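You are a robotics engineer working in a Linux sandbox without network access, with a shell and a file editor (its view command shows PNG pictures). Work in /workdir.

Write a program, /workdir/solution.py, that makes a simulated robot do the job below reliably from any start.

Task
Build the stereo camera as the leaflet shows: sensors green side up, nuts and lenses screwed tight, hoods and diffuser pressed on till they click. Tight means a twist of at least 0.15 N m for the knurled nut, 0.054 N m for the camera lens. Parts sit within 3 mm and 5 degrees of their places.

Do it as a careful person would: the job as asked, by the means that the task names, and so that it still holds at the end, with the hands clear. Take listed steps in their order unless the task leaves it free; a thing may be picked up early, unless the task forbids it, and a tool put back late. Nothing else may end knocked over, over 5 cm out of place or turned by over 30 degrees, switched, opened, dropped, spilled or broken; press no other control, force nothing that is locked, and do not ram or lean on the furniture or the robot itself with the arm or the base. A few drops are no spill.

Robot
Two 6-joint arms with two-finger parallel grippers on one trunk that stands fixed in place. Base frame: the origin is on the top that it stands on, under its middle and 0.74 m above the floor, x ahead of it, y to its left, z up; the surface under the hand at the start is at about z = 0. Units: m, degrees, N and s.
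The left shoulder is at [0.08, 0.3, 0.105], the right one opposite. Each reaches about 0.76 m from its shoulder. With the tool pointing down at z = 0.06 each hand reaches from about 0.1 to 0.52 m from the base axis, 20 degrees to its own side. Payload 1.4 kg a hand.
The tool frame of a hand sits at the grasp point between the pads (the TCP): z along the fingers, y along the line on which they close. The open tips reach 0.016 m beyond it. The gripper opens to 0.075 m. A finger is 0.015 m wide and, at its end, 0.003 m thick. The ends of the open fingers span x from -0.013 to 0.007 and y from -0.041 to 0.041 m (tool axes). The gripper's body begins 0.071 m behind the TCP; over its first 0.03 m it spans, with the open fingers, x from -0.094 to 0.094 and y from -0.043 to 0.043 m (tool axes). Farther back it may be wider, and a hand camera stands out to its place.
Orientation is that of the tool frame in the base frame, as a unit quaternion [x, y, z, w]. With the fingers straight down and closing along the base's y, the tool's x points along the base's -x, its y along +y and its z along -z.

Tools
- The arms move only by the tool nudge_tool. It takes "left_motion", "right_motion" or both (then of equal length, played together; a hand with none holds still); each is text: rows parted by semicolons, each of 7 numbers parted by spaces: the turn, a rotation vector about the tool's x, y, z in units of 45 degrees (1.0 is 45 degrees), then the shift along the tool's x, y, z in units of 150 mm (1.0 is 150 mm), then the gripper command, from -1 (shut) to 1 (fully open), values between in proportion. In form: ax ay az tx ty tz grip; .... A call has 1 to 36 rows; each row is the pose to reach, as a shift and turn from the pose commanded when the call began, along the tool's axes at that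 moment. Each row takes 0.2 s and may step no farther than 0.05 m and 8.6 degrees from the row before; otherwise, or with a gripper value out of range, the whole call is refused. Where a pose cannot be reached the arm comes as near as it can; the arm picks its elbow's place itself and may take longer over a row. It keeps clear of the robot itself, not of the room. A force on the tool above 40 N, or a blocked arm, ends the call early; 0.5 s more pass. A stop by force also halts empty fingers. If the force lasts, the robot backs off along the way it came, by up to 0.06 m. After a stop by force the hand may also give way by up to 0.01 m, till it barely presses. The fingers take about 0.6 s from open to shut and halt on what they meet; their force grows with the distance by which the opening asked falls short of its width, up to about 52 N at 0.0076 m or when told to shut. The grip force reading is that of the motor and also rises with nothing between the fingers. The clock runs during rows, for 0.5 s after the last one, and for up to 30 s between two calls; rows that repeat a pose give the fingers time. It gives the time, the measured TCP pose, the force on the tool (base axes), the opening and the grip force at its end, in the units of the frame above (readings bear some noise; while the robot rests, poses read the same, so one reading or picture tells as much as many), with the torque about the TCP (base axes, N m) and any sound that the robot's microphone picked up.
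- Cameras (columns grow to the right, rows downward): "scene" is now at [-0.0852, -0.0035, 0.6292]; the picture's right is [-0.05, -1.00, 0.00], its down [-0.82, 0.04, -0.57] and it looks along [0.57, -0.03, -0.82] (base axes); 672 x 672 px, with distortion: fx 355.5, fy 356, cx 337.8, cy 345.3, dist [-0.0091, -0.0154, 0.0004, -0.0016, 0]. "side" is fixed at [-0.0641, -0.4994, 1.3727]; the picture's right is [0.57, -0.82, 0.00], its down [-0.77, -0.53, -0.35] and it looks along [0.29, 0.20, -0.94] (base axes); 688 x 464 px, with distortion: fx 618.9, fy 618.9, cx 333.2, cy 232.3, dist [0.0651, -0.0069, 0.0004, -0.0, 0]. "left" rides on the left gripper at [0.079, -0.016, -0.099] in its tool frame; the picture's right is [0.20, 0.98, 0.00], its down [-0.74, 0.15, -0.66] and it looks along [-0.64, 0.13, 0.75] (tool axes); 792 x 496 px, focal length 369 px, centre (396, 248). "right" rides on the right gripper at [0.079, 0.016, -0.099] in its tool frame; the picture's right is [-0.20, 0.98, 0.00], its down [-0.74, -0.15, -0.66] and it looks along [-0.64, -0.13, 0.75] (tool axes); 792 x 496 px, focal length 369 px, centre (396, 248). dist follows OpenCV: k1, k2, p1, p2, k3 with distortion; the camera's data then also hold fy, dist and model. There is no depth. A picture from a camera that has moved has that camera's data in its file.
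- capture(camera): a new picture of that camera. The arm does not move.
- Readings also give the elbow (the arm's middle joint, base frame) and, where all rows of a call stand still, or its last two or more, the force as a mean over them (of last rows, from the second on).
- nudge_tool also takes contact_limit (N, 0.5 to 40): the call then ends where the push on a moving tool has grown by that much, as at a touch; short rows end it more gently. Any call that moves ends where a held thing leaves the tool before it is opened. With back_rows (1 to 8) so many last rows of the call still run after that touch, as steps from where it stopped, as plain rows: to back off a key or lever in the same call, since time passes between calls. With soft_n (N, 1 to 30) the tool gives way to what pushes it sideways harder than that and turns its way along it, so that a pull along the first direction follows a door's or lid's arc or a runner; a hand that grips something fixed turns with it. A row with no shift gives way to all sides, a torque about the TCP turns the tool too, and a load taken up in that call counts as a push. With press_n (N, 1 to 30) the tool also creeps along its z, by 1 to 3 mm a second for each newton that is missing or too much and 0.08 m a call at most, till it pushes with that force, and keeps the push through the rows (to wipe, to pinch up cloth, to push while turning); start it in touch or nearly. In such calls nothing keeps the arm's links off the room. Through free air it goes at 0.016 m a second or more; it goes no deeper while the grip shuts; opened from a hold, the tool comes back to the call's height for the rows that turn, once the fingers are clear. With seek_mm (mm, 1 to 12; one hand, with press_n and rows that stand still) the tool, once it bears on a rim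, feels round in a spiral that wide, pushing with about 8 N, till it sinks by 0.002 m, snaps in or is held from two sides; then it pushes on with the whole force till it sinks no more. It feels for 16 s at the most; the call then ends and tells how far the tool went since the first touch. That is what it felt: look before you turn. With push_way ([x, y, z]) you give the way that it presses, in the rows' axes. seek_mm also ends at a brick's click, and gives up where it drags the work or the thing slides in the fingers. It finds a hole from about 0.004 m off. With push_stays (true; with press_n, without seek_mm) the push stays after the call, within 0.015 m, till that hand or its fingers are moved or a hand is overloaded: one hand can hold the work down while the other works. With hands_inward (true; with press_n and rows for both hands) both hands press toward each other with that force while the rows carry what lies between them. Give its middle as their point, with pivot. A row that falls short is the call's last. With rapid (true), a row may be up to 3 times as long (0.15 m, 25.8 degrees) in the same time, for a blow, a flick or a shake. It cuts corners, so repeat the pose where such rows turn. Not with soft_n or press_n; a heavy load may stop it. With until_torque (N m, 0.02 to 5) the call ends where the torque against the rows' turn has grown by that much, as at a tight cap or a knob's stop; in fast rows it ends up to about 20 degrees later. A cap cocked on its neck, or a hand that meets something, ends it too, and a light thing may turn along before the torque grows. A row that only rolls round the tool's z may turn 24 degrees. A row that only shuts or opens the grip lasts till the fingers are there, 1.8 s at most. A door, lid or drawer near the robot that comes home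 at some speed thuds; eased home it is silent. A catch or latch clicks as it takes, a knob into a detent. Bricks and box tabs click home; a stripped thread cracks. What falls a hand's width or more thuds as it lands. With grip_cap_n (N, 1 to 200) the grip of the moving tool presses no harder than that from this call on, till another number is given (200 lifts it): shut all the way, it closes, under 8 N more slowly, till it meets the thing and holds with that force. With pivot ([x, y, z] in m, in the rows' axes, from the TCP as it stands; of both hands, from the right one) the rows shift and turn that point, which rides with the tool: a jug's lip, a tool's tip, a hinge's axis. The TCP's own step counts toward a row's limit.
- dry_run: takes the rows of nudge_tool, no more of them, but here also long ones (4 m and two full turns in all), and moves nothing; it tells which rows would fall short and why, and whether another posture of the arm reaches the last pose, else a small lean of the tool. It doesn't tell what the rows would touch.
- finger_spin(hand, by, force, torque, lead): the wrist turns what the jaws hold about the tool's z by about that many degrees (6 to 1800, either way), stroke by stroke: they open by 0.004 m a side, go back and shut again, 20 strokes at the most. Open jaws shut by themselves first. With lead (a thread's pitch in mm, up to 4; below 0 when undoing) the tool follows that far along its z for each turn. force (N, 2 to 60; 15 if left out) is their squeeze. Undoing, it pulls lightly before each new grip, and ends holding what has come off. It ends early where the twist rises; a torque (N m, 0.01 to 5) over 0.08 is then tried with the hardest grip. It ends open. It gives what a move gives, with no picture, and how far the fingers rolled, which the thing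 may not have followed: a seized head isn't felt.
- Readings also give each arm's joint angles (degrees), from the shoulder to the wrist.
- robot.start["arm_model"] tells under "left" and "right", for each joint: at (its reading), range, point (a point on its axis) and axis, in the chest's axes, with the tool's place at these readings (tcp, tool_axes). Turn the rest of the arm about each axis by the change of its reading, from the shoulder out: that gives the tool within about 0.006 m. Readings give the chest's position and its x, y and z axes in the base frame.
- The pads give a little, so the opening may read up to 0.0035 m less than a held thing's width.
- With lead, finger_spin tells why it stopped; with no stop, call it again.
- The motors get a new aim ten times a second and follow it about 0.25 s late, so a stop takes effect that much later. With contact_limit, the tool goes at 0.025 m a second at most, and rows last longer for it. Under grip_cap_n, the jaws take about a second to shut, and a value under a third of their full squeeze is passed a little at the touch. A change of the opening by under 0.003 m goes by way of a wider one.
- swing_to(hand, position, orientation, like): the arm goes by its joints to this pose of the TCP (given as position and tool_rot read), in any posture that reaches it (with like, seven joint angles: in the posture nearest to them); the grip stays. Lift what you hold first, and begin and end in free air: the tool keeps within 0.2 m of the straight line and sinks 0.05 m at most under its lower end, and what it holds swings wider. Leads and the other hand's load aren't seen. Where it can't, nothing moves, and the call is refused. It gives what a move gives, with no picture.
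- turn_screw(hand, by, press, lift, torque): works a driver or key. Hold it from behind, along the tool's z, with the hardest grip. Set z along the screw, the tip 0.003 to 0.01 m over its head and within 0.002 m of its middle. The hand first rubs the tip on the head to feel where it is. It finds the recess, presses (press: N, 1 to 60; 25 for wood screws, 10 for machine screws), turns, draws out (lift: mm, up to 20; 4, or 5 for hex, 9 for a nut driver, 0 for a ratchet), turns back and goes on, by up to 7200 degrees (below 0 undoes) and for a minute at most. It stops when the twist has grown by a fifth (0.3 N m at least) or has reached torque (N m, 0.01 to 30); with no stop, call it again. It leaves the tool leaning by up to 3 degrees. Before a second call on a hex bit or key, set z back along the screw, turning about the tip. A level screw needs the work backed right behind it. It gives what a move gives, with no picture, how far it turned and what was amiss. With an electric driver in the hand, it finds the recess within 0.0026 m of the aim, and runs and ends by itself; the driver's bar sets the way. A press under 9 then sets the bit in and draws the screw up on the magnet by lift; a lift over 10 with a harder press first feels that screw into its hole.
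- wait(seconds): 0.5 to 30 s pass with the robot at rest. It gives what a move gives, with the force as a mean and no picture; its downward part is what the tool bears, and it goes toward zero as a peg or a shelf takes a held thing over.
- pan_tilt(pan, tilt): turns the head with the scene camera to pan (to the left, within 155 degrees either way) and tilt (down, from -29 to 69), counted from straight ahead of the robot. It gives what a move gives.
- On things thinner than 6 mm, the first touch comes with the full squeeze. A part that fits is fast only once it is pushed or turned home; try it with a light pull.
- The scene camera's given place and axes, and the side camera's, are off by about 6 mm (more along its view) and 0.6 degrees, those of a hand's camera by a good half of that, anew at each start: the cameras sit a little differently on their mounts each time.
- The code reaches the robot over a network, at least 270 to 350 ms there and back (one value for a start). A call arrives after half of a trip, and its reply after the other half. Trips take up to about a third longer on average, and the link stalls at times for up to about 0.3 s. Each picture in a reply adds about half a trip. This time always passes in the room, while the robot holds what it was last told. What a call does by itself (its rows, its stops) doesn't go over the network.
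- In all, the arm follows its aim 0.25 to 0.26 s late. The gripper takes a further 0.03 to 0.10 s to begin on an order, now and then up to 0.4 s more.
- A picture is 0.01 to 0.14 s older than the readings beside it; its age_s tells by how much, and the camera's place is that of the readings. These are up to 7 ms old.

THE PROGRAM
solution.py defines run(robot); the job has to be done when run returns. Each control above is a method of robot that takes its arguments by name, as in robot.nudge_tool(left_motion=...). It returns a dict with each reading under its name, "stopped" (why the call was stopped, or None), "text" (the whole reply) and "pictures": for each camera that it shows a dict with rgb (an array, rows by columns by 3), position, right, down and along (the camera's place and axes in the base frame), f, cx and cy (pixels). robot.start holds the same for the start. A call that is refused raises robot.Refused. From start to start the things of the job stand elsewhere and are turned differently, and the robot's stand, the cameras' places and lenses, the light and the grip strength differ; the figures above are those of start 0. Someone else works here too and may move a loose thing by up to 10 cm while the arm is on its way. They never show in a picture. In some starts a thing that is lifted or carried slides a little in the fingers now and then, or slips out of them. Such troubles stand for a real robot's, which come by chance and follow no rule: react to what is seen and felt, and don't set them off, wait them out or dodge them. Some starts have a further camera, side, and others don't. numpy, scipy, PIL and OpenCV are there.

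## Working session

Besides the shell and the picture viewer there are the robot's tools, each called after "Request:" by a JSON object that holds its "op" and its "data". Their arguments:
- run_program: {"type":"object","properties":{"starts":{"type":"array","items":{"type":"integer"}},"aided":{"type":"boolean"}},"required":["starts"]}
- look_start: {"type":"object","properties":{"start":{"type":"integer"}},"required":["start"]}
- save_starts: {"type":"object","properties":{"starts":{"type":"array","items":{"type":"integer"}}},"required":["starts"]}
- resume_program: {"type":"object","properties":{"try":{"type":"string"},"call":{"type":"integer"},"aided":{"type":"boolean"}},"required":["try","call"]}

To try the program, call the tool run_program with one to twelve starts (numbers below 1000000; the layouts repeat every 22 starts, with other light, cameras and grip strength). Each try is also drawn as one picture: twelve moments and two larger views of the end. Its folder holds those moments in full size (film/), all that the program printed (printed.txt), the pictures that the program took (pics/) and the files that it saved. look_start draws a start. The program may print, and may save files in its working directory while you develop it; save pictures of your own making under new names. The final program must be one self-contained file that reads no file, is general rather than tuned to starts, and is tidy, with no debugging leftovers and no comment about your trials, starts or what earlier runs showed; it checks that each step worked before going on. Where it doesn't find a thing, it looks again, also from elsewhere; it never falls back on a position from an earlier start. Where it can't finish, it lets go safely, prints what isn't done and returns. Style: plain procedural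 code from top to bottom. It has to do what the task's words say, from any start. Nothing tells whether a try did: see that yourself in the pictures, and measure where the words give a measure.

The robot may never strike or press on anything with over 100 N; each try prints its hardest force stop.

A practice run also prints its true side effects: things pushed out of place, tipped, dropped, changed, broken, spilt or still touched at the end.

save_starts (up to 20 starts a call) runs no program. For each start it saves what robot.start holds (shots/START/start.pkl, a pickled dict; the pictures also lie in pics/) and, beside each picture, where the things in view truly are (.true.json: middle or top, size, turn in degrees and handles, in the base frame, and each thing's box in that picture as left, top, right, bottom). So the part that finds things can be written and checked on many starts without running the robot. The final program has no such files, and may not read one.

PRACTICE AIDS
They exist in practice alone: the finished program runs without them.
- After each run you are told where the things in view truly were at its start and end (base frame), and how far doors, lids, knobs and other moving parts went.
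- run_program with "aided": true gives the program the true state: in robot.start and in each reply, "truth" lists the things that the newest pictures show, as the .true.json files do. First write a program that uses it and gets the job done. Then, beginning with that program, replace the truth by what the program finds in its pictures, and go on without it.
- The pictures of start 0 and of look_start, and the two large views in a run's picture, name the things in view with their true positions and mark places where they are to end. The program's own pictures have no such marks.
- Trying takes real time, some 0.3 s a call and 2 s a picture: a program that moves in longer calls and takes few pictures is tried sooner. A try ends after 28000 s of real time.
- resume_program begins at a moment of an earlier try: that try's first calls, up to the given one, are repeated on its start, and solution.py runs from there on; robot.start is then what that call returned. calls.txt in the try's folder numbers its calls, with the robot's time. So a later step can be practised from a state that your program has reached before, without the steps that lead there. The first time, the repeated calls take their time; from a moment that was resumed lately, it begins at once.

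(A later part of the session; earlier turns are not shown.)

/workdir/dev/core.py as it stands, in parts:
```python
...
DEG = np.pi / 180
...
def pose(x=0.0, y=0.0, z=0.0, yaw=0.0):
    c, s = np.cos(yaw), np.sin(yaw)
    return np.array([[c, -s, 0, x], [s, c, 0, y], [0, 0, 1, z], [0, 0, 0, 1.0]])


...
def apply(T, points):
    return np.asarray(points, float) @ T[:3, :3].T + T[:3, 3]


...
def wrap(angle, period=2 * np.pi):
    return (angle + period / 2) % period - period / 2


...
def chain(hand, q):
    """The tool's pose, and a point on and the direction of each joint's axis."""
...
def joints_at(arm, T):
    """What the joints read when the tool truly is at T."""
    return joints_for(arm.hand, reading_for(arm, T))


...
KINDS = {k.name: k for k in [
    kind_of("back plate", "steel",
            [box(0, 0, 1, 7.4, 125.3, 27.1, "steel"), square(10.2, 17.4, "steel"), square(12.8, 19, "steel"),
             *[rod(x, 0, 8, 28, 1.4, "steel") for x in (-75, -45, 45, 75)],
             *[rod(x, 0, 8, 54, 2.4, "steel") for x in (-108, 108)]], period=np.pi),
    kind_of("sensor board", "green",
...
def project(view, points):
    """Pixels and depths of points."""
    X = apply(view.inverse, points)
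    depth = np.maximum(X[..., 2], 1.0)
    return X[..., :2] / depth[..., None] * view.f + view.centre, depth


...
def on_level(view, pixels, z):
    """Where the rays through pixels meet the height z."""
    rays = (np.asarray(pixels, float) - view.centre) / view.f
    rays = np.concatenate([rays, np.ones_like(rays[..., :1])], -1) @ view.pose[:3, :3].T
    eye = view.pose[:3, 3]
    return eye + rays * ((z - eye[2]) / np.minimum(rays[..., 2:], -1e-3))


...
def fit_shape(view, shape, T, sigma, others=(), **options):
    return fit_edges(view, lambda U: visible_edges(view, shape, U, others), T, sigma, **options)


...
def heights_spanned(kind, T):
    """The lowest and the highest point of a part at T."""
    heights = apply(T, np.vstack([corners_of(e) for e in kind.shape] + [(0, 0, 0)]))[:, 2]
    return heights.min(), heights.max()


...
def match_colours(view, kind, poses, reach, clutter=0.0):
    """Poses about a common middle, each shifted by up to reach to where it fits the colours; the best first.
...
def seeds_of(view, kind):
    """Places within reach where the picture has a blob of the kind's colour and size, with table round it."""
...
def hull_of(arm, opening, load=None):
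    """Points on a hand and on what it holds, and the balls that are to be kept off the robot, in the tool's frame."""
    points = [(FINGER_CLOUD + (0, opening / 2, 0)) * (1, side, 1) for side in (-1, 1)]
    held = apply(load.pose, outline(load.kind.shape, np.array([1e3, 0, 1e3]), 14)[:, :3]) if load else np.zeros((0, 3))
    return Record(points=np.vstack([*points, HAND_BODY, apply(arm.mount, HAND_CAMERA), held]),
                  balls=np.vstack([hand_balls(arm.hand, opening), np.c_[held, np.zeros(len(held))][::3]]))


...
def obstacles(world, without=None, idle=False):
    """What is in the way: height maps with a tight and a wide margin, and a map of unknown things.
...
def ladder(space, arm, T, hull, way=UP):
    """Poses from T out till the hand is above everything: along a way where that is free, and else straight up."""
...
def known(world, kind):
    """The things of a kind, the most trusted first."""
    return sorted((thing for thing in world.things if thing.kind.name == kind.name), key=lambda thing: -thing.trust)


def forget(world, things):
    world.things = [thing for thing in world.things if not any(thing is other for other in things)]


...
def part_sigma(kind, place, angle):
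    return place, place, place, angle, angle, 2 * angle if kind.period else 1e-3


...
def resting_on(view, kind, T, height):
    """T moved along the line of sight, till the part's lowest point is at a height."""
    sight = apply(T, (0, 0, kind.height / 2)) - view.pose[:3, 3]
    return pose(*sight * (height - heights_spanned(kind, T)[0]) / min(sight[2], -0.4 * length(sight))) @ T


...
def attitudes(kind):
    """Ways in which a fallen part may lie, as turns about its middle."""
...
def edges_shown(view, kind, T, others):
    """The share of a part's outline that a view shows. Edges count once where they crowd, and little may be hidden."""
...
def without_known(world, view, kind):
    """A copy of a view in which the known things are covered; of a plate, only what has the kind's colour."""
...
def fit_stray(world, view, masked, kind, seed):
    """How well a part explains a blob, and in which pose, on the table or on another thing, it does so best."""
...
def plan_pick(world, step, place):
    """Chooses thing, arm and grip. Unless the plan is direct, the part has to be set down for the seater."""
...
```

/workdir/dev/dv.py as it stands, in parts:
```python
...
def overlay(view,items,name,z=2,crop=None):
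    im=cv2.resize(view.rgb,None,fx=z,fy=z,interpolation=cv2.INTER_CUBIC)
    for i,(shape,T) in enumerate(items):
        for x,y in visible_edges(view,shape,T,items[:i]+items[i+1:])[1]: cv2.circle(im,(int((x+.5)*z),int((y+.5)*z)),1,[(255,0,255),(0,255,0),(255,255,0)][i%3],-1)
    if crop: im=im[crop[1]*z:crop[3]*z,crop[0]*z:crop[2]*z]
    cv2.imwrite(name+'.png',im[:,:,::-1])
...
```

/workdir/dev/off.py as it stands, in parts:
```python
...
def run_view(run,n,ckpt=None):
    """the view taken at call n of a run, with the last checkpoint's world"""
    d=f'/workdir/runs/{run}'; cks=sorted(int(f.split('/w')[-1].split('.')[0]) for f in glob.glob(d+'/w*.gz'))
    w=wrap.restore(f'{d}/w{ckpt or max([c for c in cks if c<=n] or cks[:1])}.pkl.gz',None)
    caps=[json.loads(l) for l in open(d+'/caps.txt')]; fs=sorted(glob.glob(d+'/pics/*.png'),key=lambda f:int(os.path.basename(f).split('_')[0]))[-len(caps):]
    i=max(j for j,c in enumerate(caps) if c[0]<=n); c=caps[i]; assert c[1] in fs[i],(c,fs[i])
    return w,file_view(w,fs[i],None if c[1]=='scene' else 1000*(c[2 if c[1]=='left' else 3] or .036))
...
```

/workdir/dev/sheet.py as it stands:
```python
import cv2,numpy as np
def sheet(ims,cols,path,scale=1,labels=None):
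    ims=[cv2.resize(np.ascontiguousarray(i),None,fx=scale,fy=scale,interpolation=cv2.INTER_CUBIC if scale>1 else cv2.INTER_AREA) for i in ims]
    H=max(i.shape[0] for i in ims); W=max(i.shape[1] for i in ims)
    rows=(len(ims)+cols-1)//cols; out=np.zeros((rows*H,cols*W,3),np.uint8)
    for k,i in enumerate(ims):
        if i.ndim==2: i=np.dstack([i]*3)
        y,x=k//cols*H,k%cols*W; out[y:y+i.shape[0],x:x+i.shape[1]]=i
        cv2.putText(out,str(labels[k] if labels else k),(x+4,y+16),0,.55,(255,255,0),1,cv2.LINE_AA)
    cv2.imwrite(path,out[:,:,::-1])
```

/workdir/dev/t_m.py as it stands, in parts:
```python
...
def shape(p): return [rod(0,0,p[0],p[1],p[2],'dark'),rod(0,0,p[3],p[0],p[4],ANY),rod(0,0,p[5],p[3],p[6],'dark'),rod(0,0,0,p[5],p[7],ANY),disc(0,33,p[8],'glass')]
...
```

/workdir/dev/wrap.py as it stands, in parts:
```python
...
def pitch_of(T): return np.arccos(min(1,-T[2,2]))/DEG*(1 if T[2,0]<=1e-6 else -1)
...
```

View /workdir/view/c.png

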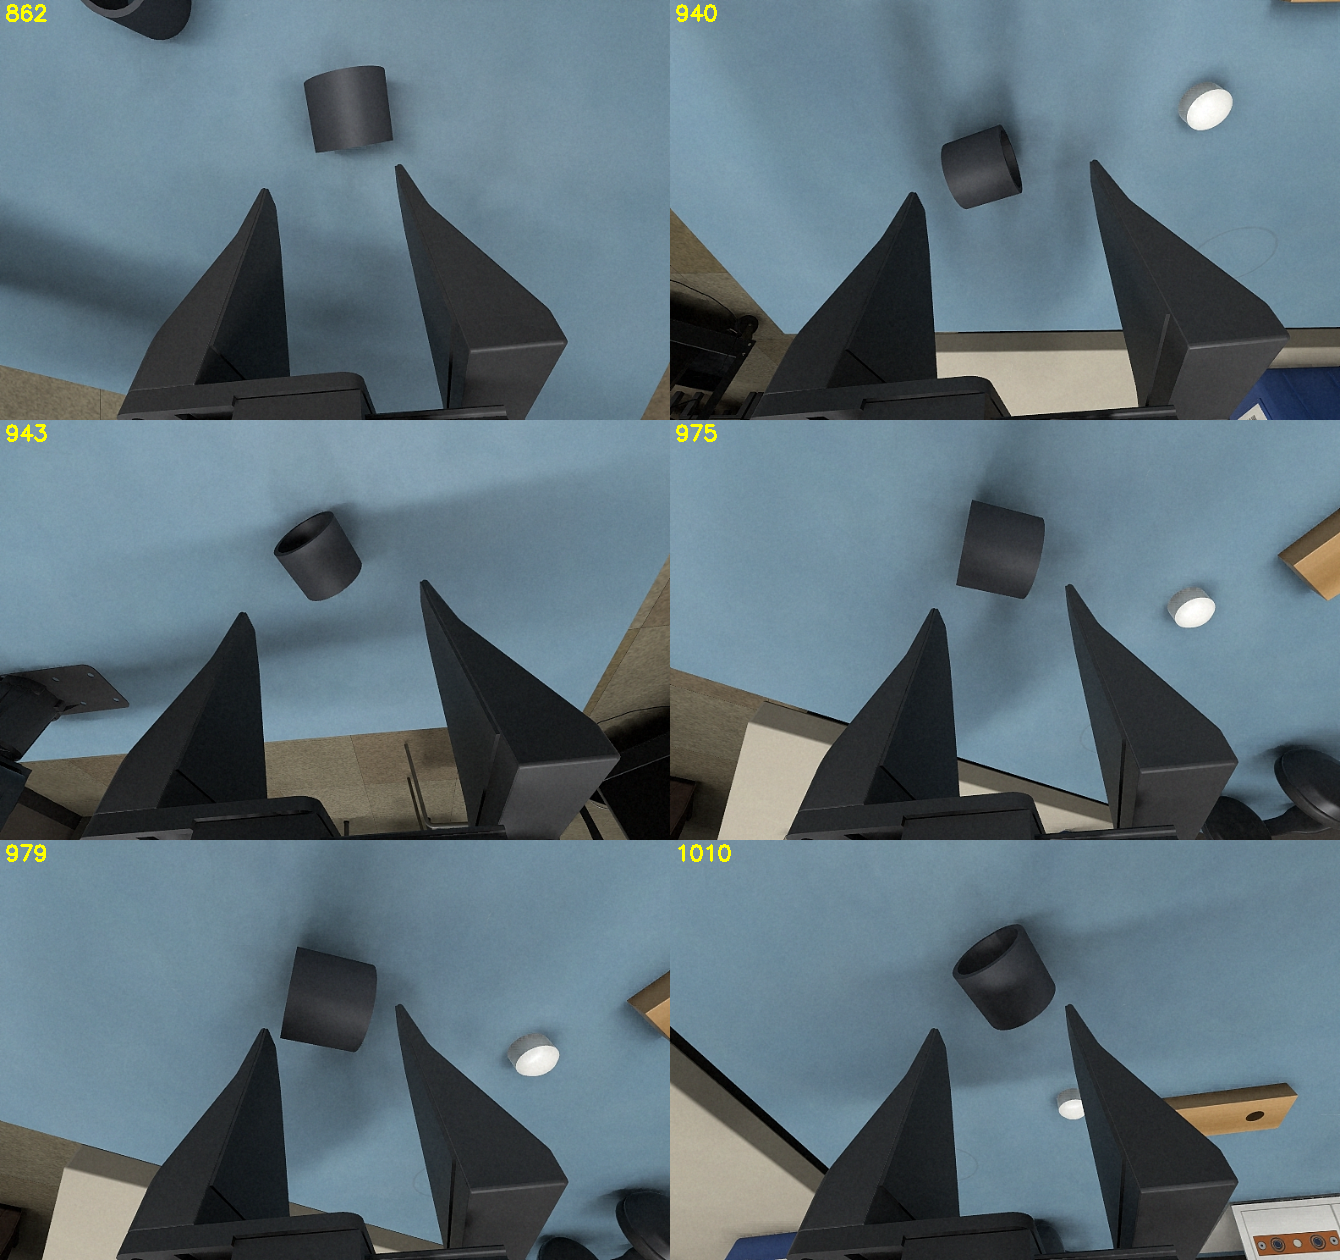

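```bash
cd /workdir/dev; cat off.py; cat t_s.py; ls ../runs/039_start130/*.gz | tail -12 | xargs -n1 basename | tr '\n' ' '
```

```text
"""offline helpers"""
from dv import *
import json,glob
from sheet import sheet
class Fake:
    def __init__(s,start): s.start=start
    def capture(s,camera): return {'pictures':s.start['pictures']}
def start_world(n):
    d=pickle.load(open(f'/workdir/shots/{n}/start.pkl','rb')); w=new_world(Fake(d)); return w
def truths(n):
    out={}
    for f in glob.glob(f'/workdir/shots/{n}/pics/*.true.json'):
        for t in json.load(open(f))['things']: out[(t['name'],tuple(t['centre']))]=t
    return list(out.values())
class FileBot:
    def __init__(s,png): s.png=png
    def capture(s,camera):
        d=json.load(open(s.png[:-4]+'.json')); d['rgb']=cv2.imread(s.png)[:,:,::-1].copy(); return {'pictures':{camera:d}}
def file_view(w,png,opening=None):
    name=png[:-4].split('_')[-1]; w.robot=FileBot(png); o=w.head if name=='scene' else w.arms[name]
    if opening is not None: o.opening=opening
    return look(w,o)
class Ideal(Fake):
    def __init__(s,start):
        s.start=start; s.r={k:v for k,v in start.items() if k!='pictures'}; s.r['stopped']=None; s.rows=0
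    def pan_tilt(s,**k): return s.r
    def nudge_tool(s,**k):
        h='left' if 'left_motion' in k else 'right'; rows=np.array([list(map(float,r.split())) for r in k[h+'_motion'].split(';')]); s.rows+=len(rows)
        T=frame(Rotation.from_quat(s.r[h+'_tool_rot']).as_matrix(),1000*np.array(s.r[h+'_position']))@twist(np.r_[rows[-1,3:6]*150,rows[-1,:3]*45*DEG])
        s.r[h+'_tool_rot']=Rotation.from_matrix(T[:3,:3]).as_quat(); s.r[h+'_position']=T[:3,3]/1000; s.r[h+'_opening']=(rows[-1,6]+1)*.0375; return s.r
def draw_map(w,space=None,extra=()):
    space=space or obstacles(w); im=np.zeros((*w.heights.shape,3),np.uint8); h=w.heights*w.table
    im[w.table>0]=(70,110,140); im[h>0]=(120,120,0); im[h>20]=(170,170,0); im[h>45]=(230,140,0); im[space.tight>0]=(255,255,255); im[space.tight>=60]=(255,120,120); im[space.tight>=130]=(255,0,0)
    P=np.c_[map_points(np.ones_like(w.table),1),np.full(h.size,20),np.ones(h.size)]
    for f in w.solids: m=((P@f.T).max(1)<0).reshape(h.shape); im[m]//=np.uint8([1,3,1]); im[m,2]=200
    for k,T in getattr(w,'true',[]):
        if not any(t.kind.name==k.name and length((t.spot.pose-T)[:2,3])<8 for t in w.things): cv2.circle(im,tuple(to_cells(T[:2,3]).astype(int)),12,(0,255,0),2)
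    im=np.ascontiguousarray(im.transpose(1,0,2)[::-1,::-1]); return im[30:680,130:820]
def surveyed(s):
    d=sorted(glob.glob(f'/workdir/runs/*_start{s}/out.txt')); d=[os.path.dirname(x) for x in d if 'surveyed' in open(x).read()][-1]
    n=min(int(f.split('/w')[-1].split('.')[0]) for f in glob.glob(d+'/w*.gz')); return wrap.restore(f'{d}/w{n}.pkl.gz',None)
import wrap
def run_view(run,n,ckpt=None):
    """the view taken at call n of a run, with the last checkpoint's world"""
    d=f'/workdir/runs/{run}'; cks=sorted(int(f.split('/w')[-1].split('.')[0]) for f in glob.glob(d+'/w*.gz'))
    w=wrap.restore(f'{d}/w{ckpt or max([c for c in cks if c<=n] or cks[:1])}.pkl.gz',None)
    caps=[json.loads(l) for l in open(d+'/caps.txt')]; fs=sorted(glob.glob(d+'/pics/*.png'),key=lambda f:int(os.path.basename(f).split('_')[0]))[-len(caps):]
    i=max(j for j,c in enumerate(caps) if c[0]<=n); c=caps[i]; assert c[1] in fs[i],(c,fs[i])
    return w,file_view(w,fs[i],None if c[1]=='scene' else 1000*(c[2 if c[1]=='left' else 3] or .036))
import os
def fits_of(run):
    out=[]; f=open(f'/workdir/runs/{run}/fits.pkl','rb')
    while True:
        try: out.append(pickle.load(f))
        except Exception: return out
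def pic_file(run,n,cache={}):
    if run not in cache:
        d=f'/workdir/runs/{run}'; caps=[json.loads(l) for l in open(d+'/caps.txt')]
        fs=sorted(glob.glob(d+'/pics/*.png'),key=lambda f:int(os.path.basename(f).split('_')[0]))[-len(caps):]
        cache[run]={c[0]:f for c,f in zip(caps,fs)}
    return cache[run][n]
def fit_view(run,f):
    png=pic_file(run,f['n']); d=json.load(open(png[:-4]+'.json')); rgb=cv2.imread(png)[:,:,::-1].copy()
    v=Record(rgb=rgb,f=d['f'],centre=np.array([d['cx'],d['cy']])-.5,smooth=cv2.GaussianBlur(np.sqrt(rgb.astype(np.float32)+8)*16,(0,0),.7),tool=f['tool'],opening=f['opening'])
    place_camera(v,f['pose']); v.covered=gripper_mask(v,v.tool,v.opening); return v
"""t_s.py RUN kind n... : find_stray on pictures"""
from off import *
import core
ims=[]
for a in sys.argv[1:]:
    if '_' in a: run=a; continue
    if not a.isdigit(): k=KINDS[a]; continue
    w,v=run_view(run,int(a)); t0=time.time()
    for t in known(w,k):
        if t.trust<.7 or os.environ.get('ALL'): forget(w,[t])
    m=without_known(w,v,k); res=[fit_stray(w,v,m,k,s) for s in seeds_of(m,k)]
    print(run,a,k.name,f'{time.time()-t0:.1f}s',[(float(round(s,2)),T[:3,3].round().tolist(),round(np.arccos(min(1,T[2,2]))/DEG)) for s,T in res if T is not None and s>.4],len(res))
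    res=[r for r in res if r[1] is not None]
    if res:
        s,T=max(res,key=lambda r:r[0]); overlay(v,[(k.shape,T)],'/tmp/o',3); im=cv2.imread('/tmp/o.png')[:,:,::-1]; p=project(v,apply(T,(0,0,k.height/2)))[0]*3
        ims.append(cv2.getRectSubPix(np.ascontiguousarray(im),(300,300),tuple(p)))
sheet(ims,5,'/workdir/view/c.png',1)
w570.pkl.gz w664.pkl.gz w695.pkl.gz w747.pkl.gz w76.pkl.gz w779.pkl.gz w834.pkl.gz w890.pkl.gz w932.pkl.gz w979.pkl.gz w988.pkl.gz w998.pkl.gz 
```

```bash
cd /workdir; cat src/c_edges.py src/f_detect.py
```

```text
# ---------------------------------------------------------------- fitting shapes to pictures

# The outline of the finger on the +y side, in tool axes, counted from its pad.
FINGER = np.array([(6.41, 23.47, -50.25), (6.52, 7.54, -12.58), (6.35, 2.7, 15.07),
                   (5.04, 0.3, 15.51), (-6.63, -0.33, 12.81), (-49.33, 2.16, -35.04)])


def project(view, points):
    """Pixels and depths of points."""
    X = apply(view.inverse, points)
    depth = np.maximum(X[..., 2], 1.0)
    return X[..., :2] / depth[..., None] * view.f + view.centre, depth


def place_camera(view, T):
    view.pose, view.inverse = T, inverse(T)


def on_level(view, pixels, z):
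    """Where the rays through pixels meet the height z."""
    rays = (np.asarray(pixels, float) - view.centre) / view.f
    rays = np.concatenate([rays, np.ones_like(rays[..., :1])], -1) @ view.pose[:3, :3].T
    eye = view.pose[:3, 3]
    return eye + rays * ((z - eye[2]) / np.minimum(rays[..., 2:], -1e-3))


def segment(a, b, step):
    a, b = np.array(a, float), np.array(b, float)
    count = max(3, int(length(b - a) / step))
    along = (np.arange(count)[:, None] + 0.5) / count
    return np.hstack([a + along * (b - a), np.tile((b - a) / length(b - a), (count, 1))])


def outline(shape, eye, step):
    """Points on a shape's edges and contours as seen from eye, each with its tangent."""
    out = []
    for e in shape:
        levels = {e.z0, e.z1}
        if e.kind == "box":
            corners = [(e.x + i * e.a, e.y + j * e.b) for i, j in ((-1, -1), (1, -1), (1, 1), (-1, 1))]
            out += [segment((*corners[i - 1], z), (*corners[i], z), step) for i in range(4) for z in levels]
            uprights = corners
        else:
            angles = np.linspace(0, 2 * np.pi, max(10, int(2 * np.pi * e.a / step)), endpoint=False)
            c, s, o = np.cos(angles), np.sin(angles), 0 * angles
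            if e.a > 2.6 or e.z0 == e.z1:
                out += [np.c_[e.x + e.a * c, e.y + e.a * s, o + z, -s, c, o] for z in levels]
            toward = np.arctan2(eye[1] - e.y, eye[0] - e.x)
            aside = np.arccos(min(1, e.a / np.hypot(eye[0] - e.x, eye[1] - e.y)))
            uprights = [(e.x + e.a * np.cos(a), e.y + e.a * np.sin(a)) for a in (toward - aside, toward + aside)]
        if e.z1 - e.z0 > 7:
            out += [segment((*p, e.z0), (*p, e.z1), step) for p in uprights]
    return np.vstack(out)


def hidden(shape, eye, points, grow=-0.15):
    """Which points lie behind the solids of a shape."""
    out = np.zeros(len(points), bool)
    d = eye - points + 1e-9
    for e in shape:
        if e.z0 == e.z1:
            continue
        offset = points[:, :2] - (e.x, e.y)
        spans = [((e.z0 - grow - points[:, 2]) / d[:, 2], (e.z1 + grow - points[:, 2]) / d[:, 2])]
        if e.kind == "box":
            spans += [((-h - grow - offset[:, i]) / d[:, i], (h + grow - offset[:, i]) / d[:, i])
                      for i, h in enumerate((e.a, e.b))]
        else:
            A, B = (d[:, :2] ** 2).sum(1), (offset * d[:, :2]).sum(1)
            root = np.sqrt(np.maximum(B * B - A * ((offset ** 2).sum(1) - (e.a + grow) ** 2), 0))
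            spans.append(((-B - root) / A, (-B + root) / A))
        spans = np.sort(spans, axis=1)
        out |= np.minimum(spans[:, 1].min(0), 1) > np.maximum(spans[:, 0].max(0), 0)
    return out


def in_picture(view, pixels):
    """Which pixels lie in the picture and are not covered by the robot."""
    rows, columns = view.covered.shape
    u, v = np.round(pixels).astype(int).T
    inside = (u > 3) & (u < columns - 4) & (v > 3) & (v < rows - 4)
    return inside & ~view.covered[np.clip(v, 0, rows - 1), np.clip(u, 0, columns - 1)]


def with_normals(view, T, edges):
    pixels = project(view, apply(T, edges[:, :3]))[0]
    tangents = project(view, apply(T, edges[:, :3] + 0.1 * edges[:, 3:]))[0] - pixels
    return edges[:, :3], pixels, tangents[:, ::-1] * (-1, 1) / (length(tangents)[:, None] + 1e-9)


def visible_edges(view, shape, T, others=(), spacing=4.0):
    """The visible edge points of a shape at T: in its own frame, as pixels, and their normals."""
    eye = view.pose[:3, 3]
    own_eye = apply(inverse(T), eye)
    edges = outline(shape, own_eye, spacing * max(project(view, T[:3, 3])[1], 120) / view.f)
    pixels, depth = project(view, apply(T, edges[:, :3]))
    edges = edges[in_picture(view, pixels) & (depth > 30)]
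    edges = edges[~hidden(shape, own_eye, edges[:, :3])]
    for other, U in others:
        edges = edges[~hidden(other, apply(inverse(U), eye), apply(inverse(U) @ T, edges[:, :3]))]
    return with_normals(view, T, edges)


def nearest_edges(view, pixels, normals, reach):
    """For each pixel: how far along its normal the picture has an edge, and how clear it is."""
    steps = np.arange(-reach - 1.5, reach + 1.6, 0.5)
    profile = 0
    for aside in (-1.2, 0, 1.2):
        at = ((pixels + aside * normals[:, ::-1] * (-1, 1))[:, None]
              + steps[:, None] * normals[:, None]).astype(np.float32)
        profile = profile + cv2.remap(view.smooth, at, None, cv2.INTER_LINEAR,
                                      borderMode=cv2.BORDER_REPLICATE) / 3
    slope, steps = length(profile[:, 2:] - profile[:, :-2]), steps[2:-2]
    before, here, after = slope[:, :-2], slope[:, 1:-1], slope[:, 2:]
    merit = ((here >= before) & (here > after)) * np.minimum(here, 20) * np.exp(-(steps / reach) ** 2)
    best = np.arange(len(pixels)), merit.argmax(1)
    a, b, c = before[best], here[best], after[best]
    found = merit[best] > 0
    return (found * (steps[best[1]] + 0.25 * (a - c) / np.minimum(a - 2 * b + c, -1e-6)),
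            found * np.clip((b - 2) / 6, 0, 1))


def pixel_slopes(view, T, points):
    """How the pixels of points change with a twist of their frame T (N x 2 x 6)."""
    X = apply(view.inverse @ T, points)
    J = np.zeros((len(X), 2, 3))
    J[:, 0, 0] = J[:, 1, 1] = view.f / X[:, 2]
    J[:, :, 2] = -view.f * X[:, :2] / X[:, 2:] ** 2
    J = J @ (view.inverse @ T)[:3, :3]
    return np.concatenate([J, np.cross(points[:, None], J)], axis=2)


def best_shift(view, pixels, normals, reach):
    """The shift within reach that lays most of the edge points on edges of the picture."""
    corner = np.floor(pixels.min(0)).astype(int) - reach - 2
    size = np.ceil(pixels.max(0)).astype(int) + reach + 3 - corner
    patch = cv2.warpAffine(view.smooth, np.float32([[1, 0, -corner[0]], [0, 1, -corner[1]]]),
                           tuple(size), borderMode=cv2.BORDER_REPLICATE)
    gx, gy = cv2.Sobel(patch, -1, 1, 0) / 8, cv2.Sobel(patch, -1, 0, 1) / 8
    xx, xy, yy = (gx * gx).sum(2), (gx * gy).sum(2), (gy * gy).sum(2)
    bins = np.round(np.arctan2(normals[:, 1], normals[:, 0]) / np.pi * 8).astype(int) % 8
    score = np.zeros((2 * reach + 1, 2 * reach + 1), np.float32)
    for k in set(bins):
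        c, s = np.cos(k * np.pi / 8), np.sin(k * np.pi / 8)
        across = c * c * xx + 2 * c * s * xy + s * s * yy
        strength = np.clip(np.sqrt(np.maximum(2 * across - xx - yy, 0)) / 7, 0, 1).astype(np.float32)
        strength = cv2.GaussianBlur(strength, (0, 0), 1.2)
        for u, v in np.round(pixels[bins == k]).astype(int) - corner - reach:
            score += strength[v:v + 2 * reach + 1, u:u + 2 * reach + 1]
    v, u = np.unravel_index(score.argmax(), score.shape)
    return np.array([u - reach, v - reach]), score.max() / len(pixels)


def fit_edges(view, edges_at, T, sigma, search=0, reaches=(4, 3, 2, 2, 1.5)):
    """Moves T, by about sigma in its own axes, till the edges_at(T) lie on the picture's.

    Returns the pose, the share of the edges that was found, and the pose's covariance.
    """
    prior, start = np.diag(1 / np.square(sigma)), T
    support, covariance = 0.0, np.diag(np.square(sigma))
    for reach in ([None] if search else []) + list(reaches):
        points, pixels, normals = edges_at(T)
        if len(points) < 12:
            return start, 0.0, covariance
        if reach is None:
            offsets, clear = normals @ best_shift(view, pixels, normals, search)[0], np.ones(len(points))
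        else:
            offsets, clear = nearest_edges(view, pixels, normals, reach)
        J = np.einsum("ni,nij->nj", normals, pixel_slopes(view, T, points))
        step, drift = np.zeros(6), untwist(inverse(start) @ T)
        for _ in range(4):
            weights = clear / (1 + ((offsets - J @ step) / (0.35 * (reach or 99))) ** 2)
            weights = weights * 6 * min(1, 40 / len(points))
            covariance = np.linalg.inv(J.T @ (J * weights[:, None]) + prior)
            step = covariance @ (J.T @ (weights * offsets) - prior @ drift)
        T = T @ twist(step)
        support = np.mean((np.abs(offsets - J @ step) < 1.0) & (clear > 0.25))
    return T, support, covariance


def fit_shape(view, shape, T, sigma, others=(), **options):
    return fit_edges(view, lambda U: visible_edges(view, shape, U, others), T, sigma, **options)


def finger_points(opening, side):
    return (FINGER + (0, opening / 2, 0)) * (1, side, 1)


def finger_edges(view, opening, T):
    lines = [finger_points(opening, side) for side in (-1, 1)]
    edges = np.vstack([segment(a, b, 1.2) for line in lines for a, b in zip(line, line[1:])])
    return with_normals(view, T, edges[edges[:, 2] > -25])


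def gripper_mask(view, tool, opening):
    """The pixels that a hand's own gripper covers in its camera."""
    mask = np.zeros(view.rgb.shape[:2], np.uint8)
    body = [(x, y, z) for x in (-45, 15) for y in (-50, 50) for z in (-85, -68)]
    fingers = [np.vstack([finger_points(opening, side), [(x, side * (opening / 2 + 27), -64) for x in (-50, 7)]])
               for side in (-1, 1)]
    for points in (body, *fingers):
        corners = project(view, apply(tool, points))[0]
        cv2.fillConvexPoly(mask, cv2.convexHull(np.round(corners).astype(np.int32)), 1)
    return cv2.dilate(mask, np.ones((7, 7), np.uint8)) > 0


# ---------------------------------------------------------------- finding things in pictures

CELL, MAP_CORNER, MAP_SIZE = 2.0, np.array([-400.0, -950.0]), (700, 950)
LEAFLET = np.array([(0, -210, 0), (0, 210, 0), (149, 210, 257), (149, -210, 257),
                    (185, -210, 0), (185, 210, 0)], float)
BALL = np.array([p / length(p) for p in np.mgrid[-1:2, -1:2, -1:2].reshape(3, -1).T if p.any()])


def tones_of(rgb):
    """Brightness, redness and greenness of each pixel."""
    logs = np.log(cv2.GaussianBlur(rgb.astype(np.float32), (0, 0), 0.7) + 8)
    return logs @ np.float32([[1 / 3, 1, -0.5], [1 / 3, 0, 1], [1 / 3, -1, -0.5]])


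def table_tone(tones, expected=None):
    """The tone of the table top: near that expected, or else that of the bluest of the large surfaces."""
    tones = tones[::4, ::4].reshape(-1, 3)
    if expected is None:
        greyish = tones[(tones[:, 0] > 3.9) & (np.abs(tones[:, 1:] - (-0.25, 0.06)) < (0.4, 0.08)).all(1)]
        expected = np.percentile(greyish, 25, axis=0)
    for _ in range(2):
        near = tones[(np.abs(tones - expected) < (0.9, 0.12, 0.05)).all(1)]
        expected = np.median(near, axis=0) if len(near) > 300 else expected
    return np.float32(expected)


def likeness(tones, colour):
    best = 0
    for ranges in COLOURS[colour]:
        low, high = np.float32(ranges[::2]), np.float32(ranges[1::2])
        off = [(channel - np.clip(channel, a, b)) / np.float32(soft)
               for channel, a, b, soft in zip(cv2.split(tones), low, high, (0.15, 0.06, 0.035))]
        best = np.maximum(best, cv2.exp(-np.minimum(off[0] ** 2 + off[1] ** 2 + off[2] ** 2, 20)))
    return best


def to_cells(xy):
    return (np.asarray(xy)[..., :2] - MAP_CORNER) / CELL


def from_above(view, image, z=0.0, step=1):
    """An image of a view laid out on the map (every step-th cell), as if all it shows were at the height z."""
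    lens = np.array([[view.f, 0, view.centre[0]], [0, view.f, view.centre[1]], [0, 0, 1]])
    plane = np.array([[CELL * step, 0, MAP_CORNER[0]], [0, CELL * step, MAP_CORNER[1]], [0, 0, z], [0, 0, 1]])
    H = lens @ view.inverse[:3] @ plane
    columns, rows = MAP_SIZE[0] // step, MAP_SIZE[1] // step
    laid = cv2.warpPerspective(np.float32(image), H, (columns, rows), flags=cv2.INTER_LINEAR | cv2.WARP_INVERSE_MAP)
    depth = np.float32(H[2, 0] * np.arange(columns)) + np.float32(H[2, 1] * np.arange(rows)[:, None] + H[2, 2])
    return laid * ((depth > 30) & (depth < 3.2 * (view.pose[2, 3] - z)))


def fill_hull(image, pixels, value):
    corners = np.round(np.clip(pixels, -5000, 5000) * 8).astype(np.int32)
    cv2.fillConvexPoly(image, cv2.convexHull(corners), value, shift=3)


def rim(e, z, grow=0.0):
    """The corners of a solid's cross-section at the height z."""
    angles = np.arange(16) * np.pi / 8
    unit = [(-1, -1), (1, -1), (1, 1), (-1, 1)] if e.kind == "box" else np.c_[np.cos(angles), np.sin(angles)]
    return np.c_[np.multiply(unit, (e.a + grow, e.b + grow)) + (e.x, e.y), np.full(len(unit), z)]


def corners_of(e, grow=0.0):
    return np.vstack([rim(e, e.z0, grow), rim(e, e.z1, grow)])


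def heights_spanned(kind, T):
    """The lowest and the highest point of a part at T."""
    heights = apply(T, np.vstack([corners_of(e) for e in kind.shape] + [(0, 0, 0)]))[:, 2]
    return heights.min(), heights.max()


def painted(view, shape, T, size):
    """The shape's silhouette in a square view, and the part of it that has each colour."""
    names = [ANY, *COLOURS]
    labels, eye = np.zeros((size, size), np.uint8), apply(inverse(T), view.pose[:3, 3])
    for e in sorted(shape, key=lambda e: e.z1 * np.sign(eye[2])):
        if e.z1 > e.z0:
            fill_hull(labels, project(view, apply(T, corners_of(e)))[0], 1 + names.index(e.side))
        if eye[2] > e.z1:
            fill_hull(labels, project(view, apply(T, rim(e, e.z1)))[0], 1 + names.index(e.top))
    return labels > 0, {names[k - 1]: labels == k for k in np.unique(labels) if k > 1}


def match_colours(view, kind, poses, reach, clutter=0.0):
    """Poses about a common middle, each shifted by up to reach to where it fits the colours; the best first.

    Table is expected round the part; clutter tells how far any other colour than its own will do as well.
    """
    middle = apply(poses[0], (0, 0, kind.shape[0].z1 / 2))
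    scale = max(1.1, kind.radius / 40)
    half, slide = int((np.hypot(kind.radius, kind.height * 0.75) + 8) / scale), int(np.ceil(reach / scale))
    along = middle - view.pose[:3, 3]
    right = np.cross(view.pose[:3, 1], along)
    axes = np.array([v / length(v) for v in (right, np.cross(along, right), along)]).T
    patch = Record(f=length(along) / scale, centre=np.full(2, float(half)))
    place_camera(patch, frame(axes, view.pose[:3, 3]))
    grid = np.dstack([*np.meshgrid(*[np.arange(-half - slide, half + slide + 1) / patch.f] * 2)])
    source = project(view, apply(patch.pose, 100 * np.dstack([grid, np.ones(grid.shape[:2])])))[0].astype(np.float32)
    tones = cv2.remap(view.tones, source, None, cv2.INTER_LINEAR)
    seen = cv2.remap(np.uint8(~view.covered), source, None, cv2.INTER_NEAREST) > 0
    maps = {colour: np.where(seen, likeness(tones, colour), np.float32(0.5))
            for colour in {"table", "wood", kind.colour} | {c for e in kind.shape for c in (e.top, e.side) if c}}
    ground = np.max([maps["table"], maps["wood"] * (1.0 if kind.rest else 0.5), clutter * (1 - maps[kind.colour])], 0)

    def share(likely, mask):
        return cv2.matchTemplate(likely, np.float32(mask / mask.sum()), cv2.TM_CCORR)

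    matches = []
    for T in poses:
        silhouette, colours = painted(patch, kind.shape, T, 2 * half + 1)
        if colours:
            away = cv2.distanceTransform(np.uint8(~silhouette), cv2.DIST_L2, 3)
            weights = {colour: np.sqrt(mask.sum()) for colour, mask in colours.items()}
            score = sum(weights[c] * share(maps[c], colours[c]) for c in colours) / sum(weights.values())
            score = score * share(ground, (away > 1.5) & (away < 5))
            row, column = np.unravel_index(score.argmax(), score.shape)
            moved = on_level(patch, patch.centre + (column - slide, row - slide), middle[2]) - middle
            matches.append((score.max(), pose(*moved) @ T))
    return sorted(matches, key=lambda match: -match[0]) or [(0.0, poses[0])]


def seeds_of(view, kind):
    """Places within reach where the picture has a blob of the kind's colour and size, with table round it."""
    (step, contrast), level = (2, 1.5) if kind.radius < 50 else (5, 1.1), kind.rest + 0.7 * kind.shape[0].z1
    blob, ground = (from_above(view, likeness(view.tones, colour) * ~view.covered, level, step)
                    for colour in (kind.colour, "table"))
    size = int(1.9 * kind.radius / CELL / step) | 1
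    near = cv2.GaussianBlur(cv2.blur(blob, (size, size)), (0, 0), size / 6)
    wide = 2 * size + 9
    peaks = ((near == cv2.dilate(near, np.ones((size // 2 | 1,) * 2))) & (near > 0.12)
             & (cv2.blur(ground, (wide, wide)) > 0.25) & (near > contrast * cv2.blur(blob, (wide, wide))))
    seeds = np.argwhere(peaks)[:, ::-1] * step * CELL + MAP_CORNER
    return [seed for seed in seeds if min(length(seed - arm_base(hand)[:2]) for hand in SIDE) < 830]


def table_sigma(kind, place=4.0, height=0.5):
    """How far a thing that stands on the table may be from where it is expected."""
    return place, place, height, 0.3 * DEG, 0.3 * DEG, 4 * DEG if kind.period else 1e-3


def detect(view, kinds, around=None):
    """The things of these kinds that a view shows, best first; around = (place, distance) limits the search."""
    found = []
    for kind in kinds:
        yaws = np.arange(0, kind.period or 0.01, min(4.5 / kind.radius, 15 * DEG) if kind.radius < 50 else 4 * DEG)
        for seed in seeds_of(view, kind):
            if around is None or length(seed - around[0][:2]) < around[1]:
                colours, T = match_colours(view, kind, [pose(*seed, kind.rest, yaw) for yaw in yaws],
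                                           5 + 0.3 * kind.radius)[0]
                if colours > 0.4:
                    T, edges, _ = fit_shape(view, kind.shape, T, table_sigma(kind), reaches=(3, 2, 1.5))
                    found.append(Record(kind=kind, pose=T, colours=colours, edges=edges,
                                        score=0.7 * colours + 0.3 * edges, thing=None,
                                        grain=length(T[:3, 3] - view.pose[:3, 3]) / view.f))
    kept = []
    for one in sorted(found, key=lambda one: -one.score):
        if not any(overlap(one.kind, one.pose, other.kind, other.pose) for other in kept):
            kept.append(one)
    return kept


def overlap(kind, T, other, U):
    """Whether the bodies of two things at T and U would lie in each other."""
    if other.radius > kind.radius:
        return overlap(other, U, kind, T)
    x, y, _ = np.abs(apply(inverse(T), U[:3, 3]))
    return np.hypot(max(0, x - kind.shape[0].a + kind.width / 2), y) < 0.45 * (kind.width + other.width)


def sample(view, image, points):
    """An image of a view at the pixels of points (rows x columns x 3); zero outside it."""
    pixels, depth = project(view, points)
    return cv2.remap(image, np.float32(pixels), None, cv2.INTER_LINEAR) * (depth > 50)


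def find_wall(views, corners):
    """Of the table's sides, the one that has the wall over it: the pose of its middle, x into the wall."""
    layers = [(2 * likeness(view.tones, "wall") - 0.5) * ~view.covered for view in views]
    sides = []
    for a, b, c in zip(corners, np.roll(corners, 1, axis=0), np.roll(corners, 2, axis=0)):
        strip = np.array([np.linspace((*a, z), (*b, z), 40) for z in (40, 80, 120, 160)])
        score = sum(sample(view, layer, strip).sum() for view, layer in zip(views, layers))
        sides.append((score, pose(*(a + b) / 2, 0, np.arctan2(*(b - c)[::-1]))))
    return max(sides, key=lambda side: side[0])[1]


def find_leaflet(views, wall):
    """The pose of the leaflet's foot. It stands before the wall, with paper on its face and table before it."""
    def on_face(across, up):
        return np.array([(u * 0.5, a, u * 0.866) for a in across for u in up])

    across, up = np.linspace(-195, 195, 9), np.linspace(12, 285, 7)
    face, foot = on_face(across, up), on_face(across, [0]) - (15, 0, 0)
    beside = np.vstack([on_face((-225, 225), up[2:]), on_face(across, [312])])
    layers = []
    for view in views:
        paper = cv2.morphologyEx(likeness(view.tones, "paper"), cv2.MORPH_CLOSE, np.ones((9, 9)))
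        table = likeness(view.tones, "table")
        layers.append([cv2.GaussianBlur(layer * ~view.covered, (0, 0), 2)
                       for layer in (2 * paper - 1 - table, 4 * table - 2 - 2 * paper, 0.45 - 1.5 * paper)])

    def best_of(xs, ys, yaws):
        best, places = (-np.inf,), np.array([(x, y, 0) for x in xs for y in ys], np.float32)
        for yaw in yaws:
            score = sum(sample(view, image, apply(wall, places[:, None] + apply(pose(yaw=yaw), points))).sum(1)
                        for view, images in zip(views, layers) for image, points in zip(images, (face, foot, beside)))
            best = max(best, (score.max(), *places[score.argmax(), :2], yaw))
        return best[1:]

    x, y, yaw = best_of(np.arange(-300, -180, 12), np.arange(-400, 400, 16), np.arange(-16, 17, 4) * DEG)
    steps = np.arange(-4, 5) * 3
    x, y, yaw = best_of(x + steps, y + steps, yaw + steps * 0.25 * DEG)
    return wall @ pose(x, y, 0, yaw)


def fill_solid(view, mask, corners):
    """Marks where a convex solid shows, as far as it lies before the camera."""
    pixels, depth = project(view, corners)
    if depth.min() <= 25 < depth.max():
        pixels, depth = project(view, np.linspace(corners[:, None], corners[None], 12).reshape(-1, 3))
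    if depth.max() > 25:
        fill_hull(mask, pixels[depth > 25], 1)


def astray(thing):
    """Whether a thing does not stand the way such things are laid out."""
    return thing.spot.pose[2, 2] < 0.995 or abs(thing.spot.pose[2, 3] - thing.kind.rest) > 3


def cover(world, view):
    """Marks the pixels of a view where the robot, the leaflet or a stray part is in the way."""
    mask = np.uint8(view.covered)
    balls = [robot_balls(hand, q, OPEN_HAND)[:7 if hand == view.shot.owner.hand else None]
             for hand, q in view.joints.items()]
    solids = [ball[:3] + (ball[3] + 5) * BALL for ball in np.vstack([TRUNK, *balls])]
    solids += [corners_of(foot, 5) for foot in ARM_FEET]
    solids += [apply(thing.spot.pose, corners_of(e, 2)) for thing in filter(astray, world.things)
               for e in thing.kind.shape]
    if world.leaflet is not None:
        solids.append(apply(world.leaflet, LEAFLET * (1, 1.03, 1.03)))
    for corners in solids:
        fill_solid(view, mask, corners)
    view.covered = mask > 0
    return view
```

```bash
cd /workdir/dev; cat > t_s2.py <<'E'
from off import *
import core
ims=[]
for a in sys.argv[1:]:
    if '_' in a: run=a; continue
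    if not a.isdigit(): k=KINDS[a]; continue
    w,v=run_view(run,int(a))
    for t in known(w,k):
        if t.spot.pose[1,3]<-600 or t.trust<.7: forget(w,[t])
    m=without_known(w,v,k); out=[]
    for s in seeds_of(m,k):
        sc,T=fit_stray(w,v,m,k,s)
        if T is None: out.append((s.round().tolist(),None)); continue
        out.append((round(sc,2),T[:3,3].round().tolist(),round(np.arccos(min(1,T[2,2]))/DEG),'col',round(float(match_colours(m,k,[T],1,clutter=.9)[0][0]),2),'edg',round(edges_shown(v,k,T,[]),2)))
        overlay(v,[(k.shape,T)],'/tmp/o',3); im=cv2.imread('/tmp/o.png')[:,:,::-1]; p=project(v,apply(T,(0,0,k.height/2)))[0]*3
        ims.append(cv2.getRectSubPix(np.ascontiguousarray(im),(420,420),tuple(p)))
    print(a,out)
sheet(ims,4,'/workdir/view/c.png',1)
E
python t_s2.py 039_start130 hood 862 940 943 975 979 1010
```

```text
862 [(np.float64(0.54), [188.0, -640.0, 31.0], 107, 'col', 0.89, 'edg', np.float64(0.55))]
940 [(np.float64(0.55), [172.0, -659.0, 34.0], 114, 'col', 0.94, 'edg', np.float64(0.42))]
943 [(np.float64(0.51), [179.0, -642.0, 15.0], 46, 'col', 0.93, 'edg', np.float64(0.48))]
975 [(np.float64(0.53), [158.0, -653.0, 21.0], 77, 'col', 0.96, 'edg', np.float64(0.51))]
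979 [(np.float64(0.38), [187.0, -636.0, 31.0], 107, 'col', 0.9, 'edg', np.float64(0.38))]
1010 [([220.0, -858.0], None), (np.float64(0.66), [187.0, -642.0, 22.0], 90, 'col', 1.0, 'edg', np.float64(0.63))]
```

View /workdir/view/c.png

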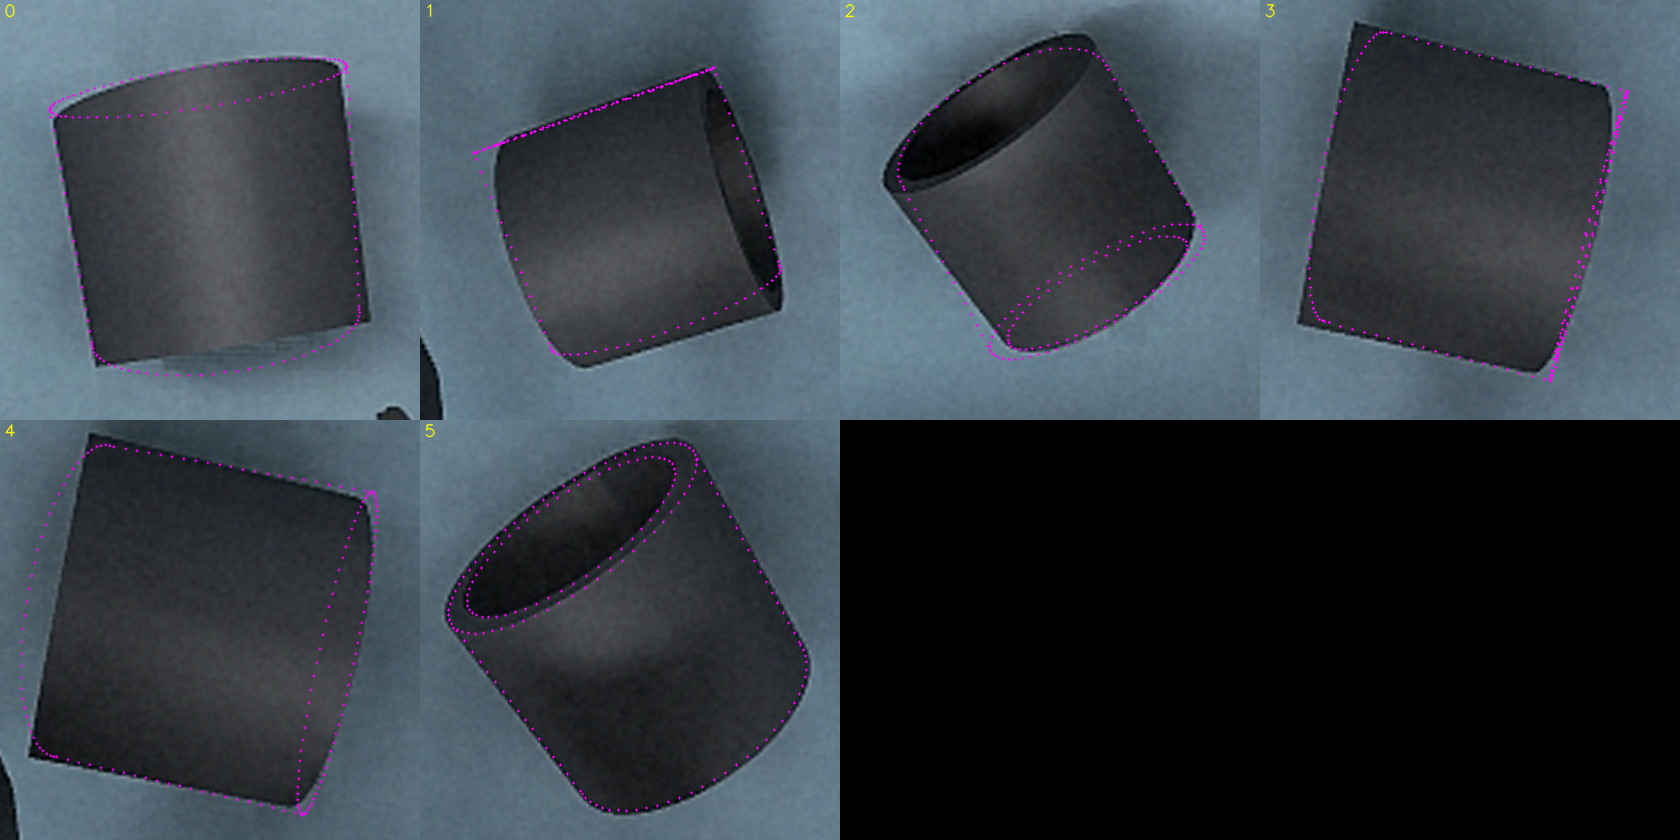

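```bash
cd /workdir/dev; cat > t_s3.py <<'E'
from off import *
import core
run='039_start130'; k=KINDS['hood']
for a in (862,943,979):
    w,v=run_view(run,int(a))
    for t in known(w,k):
        if t.spot.pose[1,3]<-600 or t.trust<.7: forget(w,[t])
    m=without_known(w,v,k)
    seed=seeds_of(m,k)[0]
    pixel = project(v, np.r_[seed, k.rest + 0.7 * k.shape[0].z1])[0]
    middle=on_level(v,pixel,18)
    ms=match_colours(m,k,[pose(*middle)@t for t in attitudes(k)],8+.3*k.radius,clutter=.9)
    tl=lambda T: round(np.arccos(np.clip(T[2,2],-1,1))/DEG)
    print(a,'eye',v.pose[:3,3].round())
    for i,(c,g) in enumerate(ms[:40]):
        T=fit_shape(v,k.shape,resting_on(v,k,g,0),part_sigma(k,2,10*DEG),reaches=(6,4,3,2,1.5))[0]
        e0=edges_shown(v,k,T,[]); lo=heights_spanned(k,T)[0]; U=resting_on(v,k,T,0)
        if i<3 or e0>.55: print('  ',i,f'{c:.2f}',tl(g),'->',tl(T),f'low {lo:.1f} e {e0:.2f} -> {edges_shown(v,k,U,[]):.2f}')
E
python t_s3.py
```

```text
862 eye [ 159. -654.  203.]
   0 0.97 90 -> 91 low 5.0 e 0.99 -> 0.06
   1 0.97 90 -> 89 low 5.2 e 0.97 -> 0.11
   2 0.92 72 -> 76 low 1.4 e 0.55 -> 0.48
   7 0.86 72 -> 83 low 4.1 e 0.74 -> 0.44
943 eye [ 261. -676.  207.]
   0 0.97 90 -> 91 low 5.4 e 0.95 -> 0.39
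   1 0.96 90 -> 89 low 5.4 e 1.00 -> 0.43
   2 0.93 110 -> 103 low 2.3 e 0.58 -> 0.48
   5 0.86 72 -> 83 low 2.9 e 0.55 -> 0.48
   7 0.86 50 -> 46 low 1.5 e 0.56 -> 0.50
979 eye [ 128. -578.  155.]
   0 0.94 90 -> 91 low 4.3 e 1.00 -> 0.02
   1 0.94 90 -> 89 low 4.3 e 1.00 -> 0.02
   2 0.90 140 -> 139 low -5.5 e 0.57 -> 0.15
   3 0.89 110 -> 113 low 3.2 e 0.62 -> 0.11
   12 0.86 72 -> 77 low 1.5 e 0.60 -> 0.59
```

```bash
cd /workdir/dev; cat > t_r.py <<'E'
from off import *
run='039_start121'
w,v=run_view(run,287); a=w.arms['left']
print('ckpt err',(a.error[:10]/DEG).round(1),a.error[10:13].round(1))
for n in (283,287,299):
    try:
        w,v=run_view(run,n); print(n,'reading q',(v.shot.q/DEG).round(1),'tool',v.tool[:3,3].round(1), 'read',chain('left',v.shot.q)[0][:3,3].round(1), wrap.pitch_of(v.tool))
    except Exception as e: print(n,e)
step=STEPS[3]
p=plan_pick(w,step,0)
print(p.arm.hand,p.cost)
for T in p.poses: print(T[:3,3].round(1),(joints_at(a,T)/DEG).round(1))
sp=obstacles(w)
for T in ladder(sp,a,p.poses[-1],hull_of(a,46),-p.poses[0][:3,2]): print('L',T[:3,3].round(1),(joints_at(a,T)/DEG).round(1),round(wrap.pitch_of(T)))
E
python t_r.py; grep -n "^\[28[0-9] \|^\[29[0-9] " ../runs/039_start121/out.txt | cut -c1-140 | head -20
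```

```text
ckpt err [ 0.1  0.1 -1.   5.6  1.3 -2.3 -0.   0.2  0.2  1. ] [18.5  4.6 -7.6]
283 reading q [ 25.   47.1 -42.9 -12.2  -1.5  59.2] tool [500.7 460.7  85. ] read [506.6 461.3  86.6] 3.3191475235205163
287 reading q [ 25.2  51.  -47.  -10.8  -1.5  60.2] tool [506.8 465.3  73. ] read [512.5 465.9  74. ] 2.123072700973189
299 reading q [ 25.2  48.  -34.4 -12.   -2.4  59.6] tool [472.  445.7  46.1] read [476.8 446.1  44.6] -6.378735735723847
left 1.5671987805891183
[498.4 464.9  28.2] [ 20.3  41.5 -21.2 -35.8  -6.8 -24.2]
[493.9 465.4  49.2] [ 20.6  40.1 -23.6 -32.   -6.9 -24.5]
[489.5 465.9  70.2] [ 20.9  39.  -26.6 -27.9  -6.9 -24.7]
L [489.5 465.9  70.2] [ 20.9  39.  -26.6 -27.9  -6.9 -24.7] 12
L [488.5 466.   75.1] [ 20.9  38.8 -27.3 -26.9  -6.9 -24.8] 12
L [487.4 466.1  80. ] [ 21.   38.7 -28.2 -25.9  -6.9 -24.8] 12
108:[283 449s]  observe left True 1 of 12
109:[283 449s]  plan left pitch 0 q6 60 w34 cost 0.9 True (500.4 464.6 27.5) trust 0.83
110:[289 455s]    !! nudge_tool None {'left hand out of reach, approached as far as the arm can': 'row 1 (row 1: joint 4 at its end (1 is at
111:[290 456s]    !! nudge_tool None {'left hand out of reach, approached as far as the arm can': 'row 1 (row 1: joint 4 at its end (1 is at
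112:[291 457s]    !! nudge_tool None {'left hand out of reach, approached as far as the arm can': 'row 1 (row 1: joint 4 at its end (1 is at
113:[292 460s]   MOVED blue projector (488.0 449.0 23.0) tilt 0 from (504.0 451.0 23.0)
114:[299 469s] SETBACK the fingers did not shut on the projector as they should ['main', 'run', 'build_in', 'pick', 'take_up']
```

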